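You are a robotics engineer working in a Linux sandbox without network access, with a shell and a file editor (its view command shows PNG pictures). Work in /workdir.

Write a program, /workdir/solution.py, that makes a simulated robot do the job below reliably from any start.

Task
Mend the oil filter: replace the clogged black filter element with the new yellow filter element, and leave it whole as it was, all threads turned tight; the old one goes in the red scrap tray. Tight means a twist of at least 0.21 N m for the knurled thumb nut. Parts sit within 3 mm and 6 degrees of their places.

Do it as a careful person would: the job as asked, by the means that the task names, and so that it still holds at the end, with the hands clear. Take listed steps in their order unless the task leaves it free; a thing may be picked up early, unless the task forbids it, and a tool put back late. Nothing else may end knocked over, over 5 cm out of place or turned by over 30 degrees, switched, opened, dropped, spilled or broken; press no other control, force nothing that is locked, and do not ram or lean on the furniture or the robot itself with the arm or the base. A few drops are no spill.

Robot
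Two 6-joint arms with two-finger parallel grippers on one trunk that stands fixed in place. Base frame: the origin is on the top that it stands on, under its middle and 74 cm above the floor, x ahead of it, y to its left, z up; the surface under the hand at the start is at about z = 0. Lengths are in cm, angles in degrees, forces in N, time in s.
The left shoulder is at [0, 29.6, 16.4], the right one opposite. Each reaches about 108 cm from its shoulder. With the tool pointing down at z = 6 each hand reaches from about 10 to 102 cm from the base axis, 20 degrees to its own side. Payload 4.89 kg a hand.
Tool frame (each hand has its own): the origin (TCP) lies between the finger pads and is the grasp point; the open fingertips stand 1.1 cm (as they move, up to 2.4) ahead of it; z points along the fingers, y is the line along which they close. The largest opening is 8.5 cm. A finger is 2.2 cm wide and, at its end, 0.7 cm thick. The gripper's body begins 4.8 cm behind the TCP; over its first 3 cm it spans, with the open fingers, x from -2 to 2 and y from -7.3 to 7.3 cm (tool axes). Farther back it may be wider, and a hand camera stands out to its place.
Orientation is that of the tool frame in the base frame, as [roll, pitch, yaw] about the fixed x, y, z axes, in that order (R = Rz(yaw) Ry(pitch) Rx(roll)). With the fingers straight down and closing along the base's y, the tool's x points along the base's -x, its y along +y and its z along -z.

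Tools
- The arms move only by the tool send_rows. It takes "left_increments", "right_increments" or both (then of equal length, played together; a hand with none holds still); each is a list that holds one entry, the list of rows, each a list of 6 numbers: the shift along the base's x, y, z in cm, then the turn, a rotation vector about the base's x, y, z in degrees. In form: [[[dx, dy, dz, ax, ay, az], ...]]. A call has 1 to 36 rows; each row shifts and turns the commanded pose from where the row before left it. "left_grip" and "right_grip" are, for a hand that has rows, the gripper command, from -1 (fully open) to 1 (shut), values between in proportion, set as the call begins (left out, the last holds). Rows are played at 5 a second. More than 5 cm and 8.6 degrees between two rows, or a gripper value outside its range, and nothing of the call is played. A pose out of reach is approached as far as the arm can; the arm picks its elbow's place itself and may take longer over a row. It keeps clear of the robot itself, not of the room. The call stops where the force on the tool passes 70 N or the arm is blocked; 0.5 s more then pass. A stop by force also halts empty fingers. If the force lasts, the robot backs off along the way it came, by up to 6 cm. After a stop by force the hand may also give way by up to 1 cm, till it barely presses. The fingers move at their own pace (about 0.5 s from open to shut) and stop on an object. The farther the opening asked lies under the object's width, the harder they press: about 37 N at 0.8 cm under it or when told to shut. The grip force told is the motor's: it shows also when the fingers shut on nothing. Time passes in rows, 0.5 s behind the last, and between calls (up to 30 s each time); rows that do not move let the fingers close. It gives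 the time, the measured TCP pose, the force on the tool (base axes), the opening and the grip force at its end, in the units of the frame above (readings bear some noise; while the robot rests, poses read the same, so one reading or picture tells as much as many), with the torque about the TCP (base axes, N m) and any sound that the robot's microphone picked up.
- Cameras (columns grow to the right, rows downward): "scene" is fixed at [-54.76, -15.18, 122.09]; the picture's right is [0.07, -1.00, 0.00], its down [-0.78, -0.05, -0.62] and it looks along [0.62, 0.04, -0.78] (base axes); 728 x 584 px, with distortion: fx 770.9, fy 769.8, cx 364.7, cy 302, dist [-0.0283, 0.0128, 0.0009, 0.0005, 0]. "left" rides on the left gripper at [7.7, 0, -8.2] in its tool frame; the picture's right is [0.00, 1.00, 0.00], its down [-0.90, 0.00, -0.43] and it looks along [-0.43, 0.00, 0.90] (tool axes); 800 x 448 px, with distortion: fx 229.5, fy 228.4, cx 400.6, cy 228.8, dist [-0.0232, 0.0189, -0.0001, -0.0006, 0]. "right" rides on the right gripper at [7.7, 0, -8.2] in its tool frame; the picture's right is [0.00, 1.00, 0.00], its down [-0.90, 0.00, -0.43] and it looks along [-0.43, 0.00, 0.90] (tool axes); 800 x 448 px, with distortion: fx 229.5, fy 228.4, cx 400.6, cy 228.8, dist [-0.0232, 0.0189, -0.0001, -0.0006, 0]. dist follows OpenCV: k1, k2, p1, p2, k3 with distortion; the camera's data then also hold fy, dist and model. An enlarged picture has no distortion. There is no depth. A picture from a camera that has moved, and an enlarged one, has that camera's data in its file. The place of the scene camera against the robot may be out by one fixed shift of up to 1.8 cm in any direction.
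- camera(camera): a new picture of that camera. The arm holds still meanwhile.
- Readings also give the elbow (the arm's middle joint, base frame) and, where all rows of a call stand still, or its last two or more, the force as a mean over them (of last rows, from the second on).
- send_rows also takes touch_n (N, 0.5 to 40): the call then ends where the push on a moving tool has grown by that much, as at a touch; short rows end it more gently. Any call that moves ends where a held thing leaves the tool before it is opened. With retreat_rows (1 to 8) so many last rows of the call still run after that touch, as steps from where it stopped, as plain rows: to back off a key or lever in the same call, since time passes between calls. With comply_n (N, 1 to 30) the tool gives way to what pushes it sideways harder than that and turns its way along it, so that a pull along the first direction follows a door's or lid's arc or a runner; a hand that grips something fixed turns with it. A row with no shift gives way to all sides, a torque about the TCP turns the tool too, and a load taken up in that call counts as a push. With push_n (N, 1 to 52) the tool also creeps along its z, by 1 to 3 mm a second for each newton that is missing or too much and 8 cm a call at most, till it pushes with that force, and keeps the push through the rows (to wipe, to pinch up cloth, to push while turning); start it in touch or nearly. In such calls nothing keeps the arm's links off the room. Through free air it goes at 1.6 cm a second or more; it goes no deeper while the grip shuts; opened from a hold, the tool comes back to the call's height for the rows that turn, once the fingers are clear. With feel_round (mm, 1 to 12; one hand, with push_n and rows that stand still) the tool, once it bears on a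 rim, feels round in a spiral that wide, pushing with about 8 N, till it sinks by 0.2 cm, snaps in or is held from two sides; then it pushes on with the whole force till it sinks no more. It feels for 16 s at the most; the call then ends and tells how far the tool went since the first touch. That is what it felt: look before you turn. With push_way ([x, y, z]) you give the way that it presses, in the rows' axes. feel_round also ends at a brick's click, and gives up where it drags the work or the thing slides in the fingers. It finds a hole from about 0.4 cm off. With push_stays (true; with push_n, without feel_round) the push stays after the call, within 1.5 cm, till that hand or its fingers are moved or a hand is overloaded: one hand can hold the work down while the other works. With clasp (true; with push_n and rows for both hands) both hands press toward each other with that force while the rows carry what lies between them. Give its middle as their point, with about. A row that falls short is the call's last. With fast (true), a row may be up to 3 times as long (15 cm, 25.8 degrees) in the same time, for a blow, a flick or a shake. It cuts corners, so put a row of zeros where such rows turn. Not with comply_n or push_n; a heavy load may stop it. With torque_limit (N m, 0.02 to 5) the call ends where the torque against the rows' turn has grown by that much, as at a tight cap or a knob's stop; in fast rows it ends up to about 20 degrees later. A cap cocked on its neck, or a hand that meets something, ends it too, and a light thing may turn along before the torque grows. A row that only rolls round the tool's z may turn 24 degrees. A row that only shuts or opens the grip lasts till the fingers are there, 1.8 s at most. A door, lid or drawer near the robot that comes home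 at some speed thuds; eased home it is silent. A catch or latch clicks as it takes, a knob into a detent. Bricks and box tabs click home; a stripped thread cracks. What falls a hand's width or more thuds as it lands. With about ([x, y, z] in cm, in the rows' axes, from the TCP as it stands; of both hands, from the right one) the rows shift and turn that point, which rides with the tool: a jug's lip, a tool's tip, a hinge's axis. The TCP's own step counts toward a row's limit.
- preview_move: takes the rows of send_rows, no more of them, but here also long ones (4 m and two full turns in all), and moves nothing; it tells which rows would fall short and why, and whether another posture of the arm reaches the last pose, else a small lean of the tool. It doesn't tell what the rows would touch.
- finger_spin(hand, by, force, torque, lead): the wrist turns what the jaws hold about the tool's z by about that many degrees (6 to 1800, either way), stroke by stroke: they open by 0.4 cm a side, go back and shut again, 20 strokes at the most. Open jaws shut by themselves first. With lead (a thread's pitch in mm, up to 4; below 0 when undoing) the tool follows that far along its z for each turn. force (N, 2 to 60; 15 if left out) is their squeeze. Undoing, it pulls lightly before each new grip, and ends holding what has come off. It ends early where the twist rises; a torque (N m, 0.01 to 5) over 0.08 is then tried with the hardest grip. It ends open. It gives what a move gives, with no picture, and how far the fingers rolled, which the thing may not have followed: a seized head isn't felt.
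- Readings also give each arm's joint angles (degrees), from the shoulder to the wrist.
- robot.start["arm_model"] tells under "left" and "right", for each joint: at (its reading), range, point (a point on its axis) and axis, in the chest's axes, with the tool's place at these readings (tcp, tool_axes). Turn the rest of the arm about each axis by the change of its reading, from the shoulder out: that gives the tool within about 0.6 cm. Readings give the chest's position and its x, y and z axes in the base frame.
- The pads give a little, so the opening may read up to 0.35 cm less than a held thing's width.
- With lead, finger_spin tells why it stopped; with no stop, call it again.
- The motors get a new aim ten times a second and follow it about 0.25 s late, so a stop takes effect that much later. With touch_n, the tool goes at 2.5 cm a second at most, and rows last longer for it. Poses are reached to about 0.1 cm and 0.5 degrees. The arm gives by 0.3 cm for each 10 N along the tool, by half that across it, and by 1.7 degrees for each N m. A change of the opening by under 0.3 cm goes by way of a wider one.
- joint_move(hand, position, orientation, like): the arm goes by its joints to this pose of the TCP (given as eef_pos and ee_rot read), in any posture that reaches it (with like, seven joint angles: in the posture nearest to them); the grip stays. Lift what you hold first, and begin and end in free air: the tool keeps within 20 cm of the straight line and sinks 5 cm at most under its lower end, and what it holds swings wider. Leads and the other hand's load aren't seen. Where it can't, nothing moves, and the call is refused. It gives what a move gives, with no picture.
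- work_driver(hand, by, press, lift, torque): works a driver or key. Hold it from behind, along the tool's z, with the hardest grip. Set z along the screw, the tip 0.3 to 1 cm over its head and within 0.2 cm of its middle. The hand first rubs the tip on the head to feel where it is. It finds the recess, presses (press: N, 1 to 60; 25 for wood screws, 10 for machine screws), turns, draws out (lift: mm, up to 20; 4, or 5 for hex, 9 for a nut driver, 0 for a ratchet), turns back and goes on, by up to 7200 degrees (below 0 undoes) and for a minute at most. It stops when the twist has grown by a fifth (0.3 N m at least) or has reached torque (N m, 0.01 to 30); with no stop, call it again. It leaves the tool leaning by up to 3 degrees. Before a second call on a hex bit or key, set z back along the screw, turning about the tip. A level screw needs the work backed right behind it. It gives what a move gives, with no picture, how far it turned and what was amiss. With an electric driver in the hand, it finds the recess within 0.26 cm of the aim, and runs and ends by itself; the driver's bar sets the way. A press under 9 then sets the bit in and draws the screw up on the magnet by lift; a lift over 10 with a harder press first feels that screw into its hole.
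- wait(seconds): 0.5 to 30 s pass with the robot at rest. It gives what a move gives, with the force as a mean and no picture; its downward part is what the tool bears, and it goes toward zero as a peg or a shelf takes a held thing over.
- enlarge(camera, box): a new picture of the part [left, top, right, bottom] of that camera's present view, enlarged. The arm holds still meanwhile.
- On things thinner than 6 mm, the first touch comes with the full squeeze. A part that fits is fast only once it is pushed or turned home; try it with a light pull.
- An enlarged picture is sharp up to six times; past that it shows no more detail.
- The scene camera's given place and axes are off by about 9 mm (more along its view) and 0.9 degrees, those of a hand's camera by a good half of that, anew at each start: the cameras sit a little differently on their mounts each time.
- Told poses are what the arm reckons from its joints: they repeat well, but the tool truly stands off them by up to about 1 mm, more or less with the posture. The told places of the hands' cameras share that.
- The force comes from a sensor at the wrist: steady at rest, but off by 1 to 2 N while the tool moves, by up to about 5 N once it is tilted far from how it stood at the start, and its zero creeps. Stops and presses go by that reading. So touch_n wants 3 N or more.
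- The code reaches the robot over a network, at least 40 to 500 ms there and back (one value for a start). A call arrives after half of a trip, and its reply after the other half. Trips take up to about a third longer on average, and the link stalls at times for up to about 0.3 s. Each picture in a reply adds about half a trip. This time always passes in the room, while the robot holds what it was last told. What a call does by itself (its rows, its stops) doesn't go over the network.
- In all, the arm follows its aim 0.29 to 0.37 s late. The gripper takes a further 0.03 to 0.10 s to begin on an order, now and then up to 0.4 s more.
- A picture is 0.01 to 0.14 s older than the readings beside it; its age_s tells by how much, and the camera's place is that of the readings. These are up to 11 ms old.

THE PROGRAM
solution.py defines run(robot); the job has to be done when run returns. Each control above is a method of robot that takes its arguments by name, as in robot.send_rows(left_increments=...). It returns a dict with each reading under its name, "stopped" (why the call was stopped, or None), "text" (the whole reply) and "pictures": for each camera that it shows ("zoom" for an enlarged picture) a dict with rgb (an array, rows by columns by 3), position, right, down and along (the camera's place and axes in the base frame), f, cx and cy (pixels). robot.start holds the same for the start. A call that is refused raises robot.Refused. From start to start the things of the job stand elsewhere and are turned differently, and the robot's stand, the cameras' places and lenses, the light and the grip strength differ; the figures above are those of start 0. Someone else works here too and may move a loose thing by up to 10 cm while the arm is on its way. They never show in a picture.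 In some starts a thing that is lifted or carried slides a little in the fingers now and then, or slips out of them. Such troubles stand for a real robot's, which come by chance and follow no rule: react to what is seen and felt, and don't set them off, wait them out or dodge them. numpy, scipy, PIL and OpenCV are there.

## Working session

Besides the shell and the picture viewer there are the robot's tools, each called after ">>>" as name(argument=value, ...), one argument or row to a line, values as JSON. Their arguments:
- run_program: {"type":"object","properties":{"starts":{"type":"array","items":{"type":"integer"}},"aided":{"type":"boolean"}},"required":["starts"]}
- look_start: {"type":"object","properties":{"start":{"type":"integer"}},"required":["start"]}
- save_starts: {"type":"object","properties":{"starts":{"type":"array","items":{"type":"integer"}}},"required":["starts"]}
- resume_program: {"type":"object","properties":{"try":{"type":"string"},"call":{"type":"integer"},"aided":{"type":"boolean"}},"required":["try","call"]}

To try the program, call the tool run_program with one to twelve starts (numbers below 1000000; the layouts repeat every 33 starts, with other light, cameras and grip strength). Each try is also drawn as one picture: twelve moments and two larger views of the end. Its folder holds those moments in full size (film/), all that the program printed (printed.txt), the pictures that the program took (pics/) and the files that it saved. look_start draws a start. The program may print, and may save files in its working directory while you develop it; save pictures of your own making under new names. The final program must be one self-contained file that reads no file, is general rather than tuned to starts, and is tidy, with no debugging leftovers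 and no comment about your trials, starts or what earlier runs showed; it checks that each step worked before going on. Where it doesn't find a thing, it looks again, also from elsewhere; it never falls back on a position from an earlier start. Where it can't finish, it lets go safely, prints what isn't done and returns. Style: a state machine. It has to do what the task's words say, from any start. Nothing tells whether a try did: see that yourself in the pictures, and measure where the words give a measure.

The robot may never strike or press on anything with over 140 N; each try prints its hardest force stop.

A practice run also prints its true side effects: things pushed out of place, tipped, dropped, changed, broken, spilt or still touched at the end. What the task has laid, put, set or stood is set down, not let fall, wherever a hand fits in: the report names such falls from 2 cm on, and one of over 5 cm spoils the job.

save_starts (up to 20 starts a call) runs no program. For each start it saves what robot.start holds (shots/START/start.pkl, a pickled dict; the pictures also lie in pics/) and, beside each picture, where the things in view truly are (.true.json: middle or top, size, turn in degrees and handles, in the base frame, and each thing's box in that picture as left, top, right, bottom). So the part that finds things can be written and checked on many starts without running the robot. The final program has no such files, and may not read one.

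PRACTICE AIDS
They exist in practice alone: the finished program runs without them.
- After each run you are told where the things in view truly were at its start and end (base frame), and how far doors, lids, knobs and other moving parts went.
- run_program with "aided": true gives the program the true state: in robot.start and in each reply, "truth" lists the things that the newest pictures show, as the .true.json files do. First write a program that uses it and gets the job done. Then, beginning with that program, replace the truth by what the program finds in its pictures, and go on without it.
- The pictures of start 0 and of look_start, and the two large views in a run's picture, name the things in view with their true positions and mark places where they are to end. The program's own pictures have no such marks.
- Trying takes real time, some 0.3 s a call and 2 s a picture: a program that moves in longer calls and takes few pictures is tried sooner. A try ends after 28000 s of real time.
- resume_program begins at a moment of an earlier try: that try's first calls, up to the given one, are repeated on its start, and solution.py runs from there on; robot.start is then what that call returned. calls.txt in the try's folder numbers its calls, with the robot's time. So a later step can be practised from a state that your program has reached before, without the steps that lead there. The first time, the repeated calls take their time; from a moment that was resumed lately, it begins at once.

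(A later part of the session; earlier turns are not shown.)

```bash
cd /workdir; ls; ls dev src runs | head -100; cat dev/build.sh
```

```text
dev
pics
runs
shots
solution.py
src
src_bak_028
start0
dev:
a.png
aided1.py
b.png
build.sh
cal233.py
colours.py
data.py
drop.json
drop_all.json
ed.py
eval1.py
eval2.py
eval3.py
eval_cal.py
eval_collar.py
eval_flip.py
eval_map.py
eval_spots.py
lib0.py
m0.png
m12.png
m18.png
m24.png
m30.png
m6.png
mont.py
mounts.pkl
off.py
probe.py
profile1.py
spy.py
survey1.py
t1.py
t_reach.py
tight_test.py
tr.sh
tri.py

runs:
003_start1
004_start1
005_start1
006_start1
007_start1
008_start1
009_start1
010_start17
010_start2
011_start17
012_start17
012_start2
012_start23
012_start6
013_start11
013_start12
013_start14
013_start19
013_start2
013_start30
013_start6
013_start9
014_start100
014_start101
014_start102
014_start103
014_start104
014_start105
014_start106
014_start107
014_start108
014_start109
014_start110
014_start99
015_start111
015_start112
015_start113
015_start116
015_start119
015_start120
015_start122
015_start124
015_start125
015_start127
016_start133
016_start134
017_start134
018_start134
019_start133
019_start134
020_start133
020_start134
021_start134
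022_start133
022_start134
022_start17
022_start23
023_start198
023_start200
023_start202
#!/bin/sh
cd /workdir; cat src/[1-7]0_*.py > solution.py; [ "$1" = dev ] && cat dev/spy.py >> solution.py; python3 -c "import ast;ast.parse(open('/workdir/solution.py').read())"; wc -l solution.py
```

```bash
cd /workdir; cat src/10_body.py src/20_hand.py
```

```text
"""Replace the element of the oil filter.

The right hand undoes the thumb nut, lifts the housing, scraps the old element,
fits the new one and closes the filter again.  The left hand fetches whatever
lies too near the right arm's base.  Lengths are in cm, angles in degrees.
A pose is [x, y, z, yaw, pitch, roll]; with all angles zero the fingers point
down and close along y, and the hand's camera stands out toward -x.
"""
from collections import Counter, namedtuple

import cv2
import numpy as np
from scipy import ndimage
from scipy.optimize import least_squares
from scipy.spatial.distance import cdist
from scipy.spatial.transform import Rotation

UP = np.array([0.0, 0.0, 1.0])
HAND_DOWN = np.diag([-1.0, 1.0, -1.0])

# The robot.
SHOULDER_Z, UPPER_ARM, FOREARM, WRIST, TOOL = 16.4, 42.5, 39.2, 10.0, 24.2
UPPER_OFFSET, FORE_OFFSET, WRIST_OFFSET = 13.8, 0.7, 13.4
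WRIST_RANGE = 168.0
ARM_MARGIN, OWN_MARGIN = 2.4, 2.3
FULL_OPEN = 8.5
FINGER_TIP, FINGER_HALF = 2.4, 1.1
FELL_SHORT = "it fell short"


class Trouble(Exception):
    """A step did not work out; the job looks again and goes on from there."""


def unit(v):
    return v / np.linalg.norm(v, axis=-1, keepdims=True)


def wrap(angle):
    return (angle + 180.0) % 360.0 - 180.0


def pose(xy, z, yaw, pitch=0.0, roll=0.0):
    return np.array([xy[0], xy[1], z, yaw, pitch, roll], float)


def raised(p, dz):
    return p + np.array([0, 0, dz, 0, 0, 0])


def axes_of(p):
    """The tool's axes (as columns) at one pose or many."""
    return Rotation.from_euler("ZYX", np.asarray(p)[..., 3:], degrees=True).as_matrix() @ HAND_DOWN


def turn_of(p):
    """The turn that takes a thing from upright to pose p."""
    return axes_of(p) @ HAND_DOWN


def angles_of(axes):
    return Rotation.from_matrix(axes @ HAND_DOWN).as_euler("ZYX", degrees=True)


def between(a, b, step=2.0, turn=8.0):
    """Poses from a (left out) to b, no farther apart than step and turn."""
    count = max(1, np.linalg.norm(b[:3] - a[:3]) / step, np.linalg.norm(b[3:] - a[3:]) / turn)
    return np.linspace(a, b, int(np.ceil(count)) + 1)[1:]


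def apart(a, b):
    """How far two places are from each other, seen from above."""
    return np.linalg.norm(np.asarray(a)[..., :2] - np.asarray(b)[..., :2], axis=-1)


def chain(a, b, radius, count):
    """Balls (x, y, z, radius) in a row from a to b."""
    centres = np.moveaxis(np.linspace(np.asarray(a, float), np.asarray(b, float), count), 0, -2)
    return np.concatenate([centres, np.full(centres.shape[:-1] + (1,), radius)], -1)


def gap(balls, others):
    """Least distance between each set of balls (n, m, 4) and the balls others (k, 4)."""
    if not len(others):
        return np.full(len(balls), np.inf)
    flat = balls.reshape(-1, 4)
    nearest = (cdist(flat[:, :3], others[:, :3]) - others[:, 3]).min(1) - flat[:, 3]
    return nearest.reshape(len(balls), -1).min(1)


MAST = np.vstack([chain([-1.2, 0, 11.6], [-15, 0, 75], 2.3, 28),
                  chain([-9, -1.4, 11], [4.2, -1.4, 11], 1.5, 8),
                  chain([-9, 1.4, 11], [4.2, 1.4, 11], 1.5, 8),
                  chain([0, 0, 1], [-1, 0, 6], 5.0, 3),
                  chain([-14, -2.5, 84], [-14, 2.5, 84], 7.0, 3)])


def gripper_balls(opening):
    """The gripper and its camera as balls in the tool frame; the last eight are the fingers."""
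    half = opening / 2
    balls = [chain([0, -3, -6.8], [0, 3, -6.8], 2.0, 4),
             chain([0, 0, -10.5], [0, 0, -TOOL - 2], 4.0, 7),
             chain([8.0, 0, -9.0], [5.0, 0, -12.0], 2.2, 3)]
    balls += [chain([0, side * (half + 1.6), -3.6], [0, side * (4.9 + half / 4), -6.4 - half / 2], 1.5, 3)
              for side in (-1, 1)]
    balls += [chain([0, side * (half + 0.3), 1.2], [0, side * (half + 0.6), -2.4], 1.2, 4) for side in (-1, 1)]
    return np.vstack(balls)


class Linkage:
    """Where the links of one arm lie for given poses of its tool."""

    def __init__(self, base, side):
        self.base = np.array([base[0], base[1], SHOULDER_Z])
        self.side = side

    def facing(self, p):
        """The direction in which the arm faces for the pose or poses p."""
        wrist = p[..., :3] - TOOL * axes_of(p)[..., 2] - self.base
        sine = WRIST_OFFSET / np.maximum(np.hypot(wrist[..., 0], wrist[..., 1]), WRIST_OFFSET)
        bearing = wrap(np.degrees(np.arctan2(wrist[..., 1], wrist[..., 0])) - 60 * self.side) + 60 * self.side
        return bearing - self.side * np.degrees(np.arcsin(sine))

    def unwound(self, p):
        """The same pose, with the yaw that the wrist's joint can reach."""
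        p = np.array(p, float)
        facing = self.facing(p)
        p[..., 3] = facing + wrap(p[..., 3] - facing)
        return p

    def rest_pose(self, facing):
        """Folded up high over its own base, above the way of the other arm."""
        ahead = np.array([np.cos(np.radians(facing)), np.sin(np.radians(facing)), 0])
        return pose(self.base + 25 * ahead + self.side * WRIST_OFFSET * np.cross(UP, ahead), 64, facing)

    def balls(self, poses, opening):
        """Balls of the inner links, the forearm and the hand, and which poses are in reach."""
        axes = axes_of(poses)
        facing = self.facing(poses)
        ahead = np.stack([np.cos(np.radians(facing)), np.sin(np.radians(facing)), 0 * facing], -1)
        inward = self.side * np.cross(UP, ahead)
        wrist = poses[:, :3] - TOOL * axes[:, :, 2]
        link = unit(np.cross(axes[:, :, 2], self.side * inward))
        knee = wrist - WRIST * link
        out, high = ((knee - self.base) * ahead).sum(1), knee[:, 2] - SHOULDER_Z
        span = np.hypot(out, high)
        cosine = (UPPER_ARM ** 2 + span ** 2 - FOREARM ** 2) / (2 * UPPER_ARM * span)
        lean = np.arctan2(out, high) - np.arccos(np.clip(cosine, -1, 1))
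        elbow = self.base + UPPER_ARM * (np.sin(lean)[:, None] * ahead + np.cos(lean)[:, None] * UP)
        base = np.broadcast_to(self.base, elbow.shape)
        fore_end = knee - (WRIST_OFFSET - FORE_OFFSET) * inward
        inner = np.concatenate([
            chain(base - 17 * UP, base - 15 * UP, 7.7, 2), chain(base - 10 * UP, base + UP, 6.2, 4),
            chain(base, base + (UPPER_OFFSET + 1) * inward, 6.6, 6),
            chain(base + UPPER_OFFSET * inward, elbow + UPPER_OFFSET * inward, 5.2, 13)], 1)
        middle = np.concatenate([chain(elbow + (UPPER_OFFSET + 1) * inward, elbow, 6.6, 5),
                                 chain(elbow, fore_end, 4.5, 13)], 1)
        grip = gripper_balls(opening)
        grip = np.concatenate([poses[:, None, :3] + np.einsum("nij,mj->nmi", axes, grip[:, :3]),
                               np.broadcast_to(grip[:, 3:], (len(poses), len(grip), 1))], 2)
        hand = np.concatenate([chain(fore_end - 2 * inward, knee, 4.4, 5),
                               chain(knee - 2 * link, wrist, 4.4, 5), grip], 1)
        reach = ((span > 17) & (span < UPPER_ARM + FOREARM - 2) & (((wrist - self.base) * ahead).sum(1) > 8)
                 & (np.abs(poses[:, 3] - facing) < WRIST_RANGE))
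        return inner, middle, hand, reach

    def as_obstacle(self, p):
        """The whole arm at pose p, with the margin that the other arm keeps from it."""
        return np.concatenate(self.balls(p[None], FULL_OPEN)[:3], 1)[0] + [0, 0, 0, ARM_MARGIN]

    def clearance(self, poses, opening, obstacles):
        """For each pose, how far the arm keeps from the obstacles, the table and itself."""
        inner, middle, hand, reach = self.balls(np.atleast_2d(poses), opening)
        own = (np.linalg.norm(hand[:, :, None, :3] - inner[:, None, :, :3], axis=3)
               - hand[:, :, None, 3] - inner[:, None, :, 3]).min((1, 2))
        moving = np.concatenate([inner[:, 6:], middle, hand], 1)
        table = (moving[:, :-8, 2] - moving[:, :-8, 3]).min(1) + 1.0
        return np.where(reach, np.min([3 * (own - OWN_MARGIN), table, gap(moving, obstacles)], 0), -10.0)


class Hand:
    """One arm: its moves, its readings and its camera.

    load is the part that it carries, and grasp the part's pose as seen from the hand.
    """

    def __init__(self, robot, name):
        self.robot, self.name = robot, name
        base = np.add(robot.start["arm_model"][name]["point"][0], robot.start["chest position"])
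        self.links = Linkage(base, 1 if name == "right" else -1)
        self.reading = robot.start
        self.aim = self.measured()
        self.opening = FULL_OPEN
        self.resting = None
        self.mount = np.zeros(6)
        self.white = np.ones(3)
        self.load = None
        self.grasp = None

    def read(self, what):
        return np.array(self.reading[f"{self.name}_{what}"], float)

    def measured(self):
        axes = Rotation.from_euler("xyz", self.read("ee_rot"), degrees=True).as_matrix()
        return self.links.unwound(np.r_[self.read("eef_pos"), angles_of(axes)])

    def balls(self):
        return self.links.as_obstacle(self.aim)

    def play(self, poses, opening=None, pause=0, still=0, **options):
        """Go through the poses; returns why the arm stopped short, or None.

        pause and still are rows at rest before and after the move.
        """
        poses = [self.aim] * pause + list(poses)
        poses = np.array([self.aim] + poses + poses[-1:] * still)
        if opening is not None:
            options[f"{self.name}_grip"] = 1 - 2 * opening / FULL_OPEN
            self.opening = opening or self.opening
        axes = axes_of(poses)
        turns = Rotation.from_matrix(axes[1:] @ axes[:-1].transpose(0, 2, 1)).as_rotvec(degrees=True)
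        rows = np.hstack([np.diff(poses[:, :3], axis=0), turns]).round(6)
        for part in np.array_split(np.arange(len(rows)), -(-len(rows) // 36)):
            self.reading = self.robot.send_rows(**{f"{self.name}_increments": [rows[part].tolist()]}, **options)
            options.pop(f"{self.name}_grip", None)
            stopped = self.reading["stopped"]
            self.aim = poses[part[-1] + 1]
            if not stopped and self.is_behind():
                self.rest()
            if stopped or self.is_behind():
                self.aim = self.measured()
                return stopped or FELL_SHORT
        return None

    def is_behind(self):
        return np.abs(self.measured() - self.aim)[:3].max() > 1.0

    def follow(self, poses, **options):
        """Go through poses that have to be reached; an arm that is stopped backs off along its way."""
        way = np.array([self.aim, *poses])
        stopped = self.play(poses, **options)
        if stopped:
            if "blocked" in stopped:
                reached = np.linalg.norm(way - self.aim, axis=1).argmin()
                self.play(between(self.aim, way[max(reached - 2, 0)]))
            raise Trouble(f"the {self.name} arm stopped: {stopped}")

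    def move(self, goal):
        self.follow(between(self.aim, goal, 3.0))

    def settle(self, goal, within=0.04):
        """Move to goal and trim off what the joints' friction leaves over."""
        self.move(goal)
        for _ in range(3):
            error = goal - self.measured()
            if (np.abs(error) < (within, within, 0.15, 2.0, 0.35, 0.35)).all():
                break
            self.move(self.aim + 0.9 * error)
        self.aim = goal

    def feel(self, dz, force=4.0, step=0.5):
        """Move up or down till something is felt; returns whether it was."""
        return self.play(between(self.aim, raised(self.aim, dz), step), touch_n=force) is not None

    def open(self, opening):
        self.play([self.aim], opening=min(opening, FULL_OPEN))
        self.load = None

    def shut(self):
        self.play([self.aim], opening=0)
        self.opening = float(self.read("grip_width"))
        return self.opening

    def rest(self):
        """Stand still for a moment and take fresh readings."""
        self.reading = self.robot.wait(seconds=0.5)

    def rise_to(self, z):
        self.move(np.r_[self.aim[:2], z, self.aim[3:]])

    def work_free(self, z):
        """Rise gently to z, edging outward where the arm's own shoulder is in the way; returns what stopped it."""
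        for _ in range(3):
            stopped = self.play(between(self.aim, raised(self.aim, z - self.aim[2]), 1.0), touch_n=10)
            if stopped != FELL_SHORT:
                return stopped
            outward = np.r_[2.5 * unit(self.aim[:2] - self.links.base[:2]), 0, 0, 0, 0]
            self.play(between(self.aim, self.aim + outward, 1.0), touch_n=5)
        return None

    def route(self, goal, obstacles):
        """A clear way to goal: straight if possible, else by one point in between."""
        start = self.aim

        def way(*points):
            legs = zip((start,) + points, points + (goal,))
            return np.vstack([between(a, b, 3.0) for a, b in legs])

        ends = self.links.clearance(np.array([start, goal]), self.opening, obstacles).min()
        enough = min(2.0, ends - 0.3)
        ways = [way()]
        spots = [(x, y) for x in range(14, 45, 6) for y in range(-36, 31, 6)]
        spots.sort(key=lambda xy: np.linalg.norm(xy - start[:2]) + np.linalg.norm(xy - goal[:2]))
        for xy in spots:
            middle = np.r_[xy, (start[2:] + goal[2:]) / 2]
            ways += [way(middle), way(np.r_[middle[:3], start[3:]], np.r_[middle[:3], goal[3:]])]
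        best, best_clearance = None, min(0.0, enough)
        for poses in ways:
            clearance = self.links.clearance(poses, self.opening, obstacles).min()
            if clearance > best_clearance:
                best, best_clearance = poses, clearance
            if clearance >= enough:
                break
        if best is None:
            raise Trouble(f"no clear way for the {self.name} arm")
        return best

    def note_grasp(self, p):
        """Note that the load is at pose p just now."""
        now = self.measured()
        axis = turn_of(p)[:, 2] @ turn_of(now)
        self.grasp = np.r_[(p[:3] - now[:3]) @ turn_of(now), np.degrees(np.arctan2(axis[0], axis[2]))]

    def load_pose(self):
        now = self.measured()
        return np.r_[now[:3] + turn_of(now) @ self.grasp[:3], now[3], now[4] + self.grasp[3], now[5]]

    def pose_for(self, p):
        """The hand's pose that brings its load to pose p."""
        goal = pose(p, p[2], p[3], wrap(p[4] - self.grasp[3]))
        goal[:3] -= turn_of(goal) @ self.grasp[:3]
        return goal

    def view(self):
        view = View(self.robot.camera(camera=self.name)["pictures"][self.name], self.mount, self.white)
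        now, half = self.measured(), self.opening / 2 + 1.2
        fingers = np.array([[x, side * y, z] for side in (-1, 1)
                            for x, y, z in ((1.2, half, FINGER_TIP), (2, 7.5, -4.8), (-20, 7.5, -4.8))])
        view.hide(now[:3] + fingers @ axes_of(now).T)
        if self.load:
            view.hide(np.vstack(self.load.shape.points(self.load_pose())))
        return view

    def close_view(self, shape, *poses):
        """An enlarged picture of a thing that is at about one of these poses."""
        whole = self.whole_view()
        pixels = whole.project(np.vstack([piece for p in poses for piece in shape.points(p)]))
        least = np.array([40, 36])
        half = np.maximum(np.ptp(pixels, axis=0) / 2 + 1.3 / whole.pixel_size(poses[0]), least)
        middle = np.clip((pixels.min(0) + pixels.max(0)) / 2, least, whole.size - least)
        box = np.clip(np.r_[middle - half, middle + half], 0, np.tile(whole.size, 2))
        reply = self.robot.enlarge(camera=self.name, box=[int(v) for v in box])
        return View(reply["pictures"]["zoom"], self.mount, self.white)

    def whole_view(self):
        """The geometry of the camera's present view, without a picture."""
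        start, picture = self.robot.start, dict(self.robot.start["pictures"][self.name])
        then = Rotation.from_euler("xyz", start[f"{self.name}_ee_rot"], degrees=True).as_matrix()
        now = self.measured()
        turn = axes_of(now) @ then.T
        picture["position"] = now[:3] + turn @ (picture["position"] - np.array(start[f"{self.name}_eef_pos"]))
        picture.update({axis: turn @ picture[axis] for axis in ("right", "down", "along")})
        return View(picture, self.mount, self.white)
```

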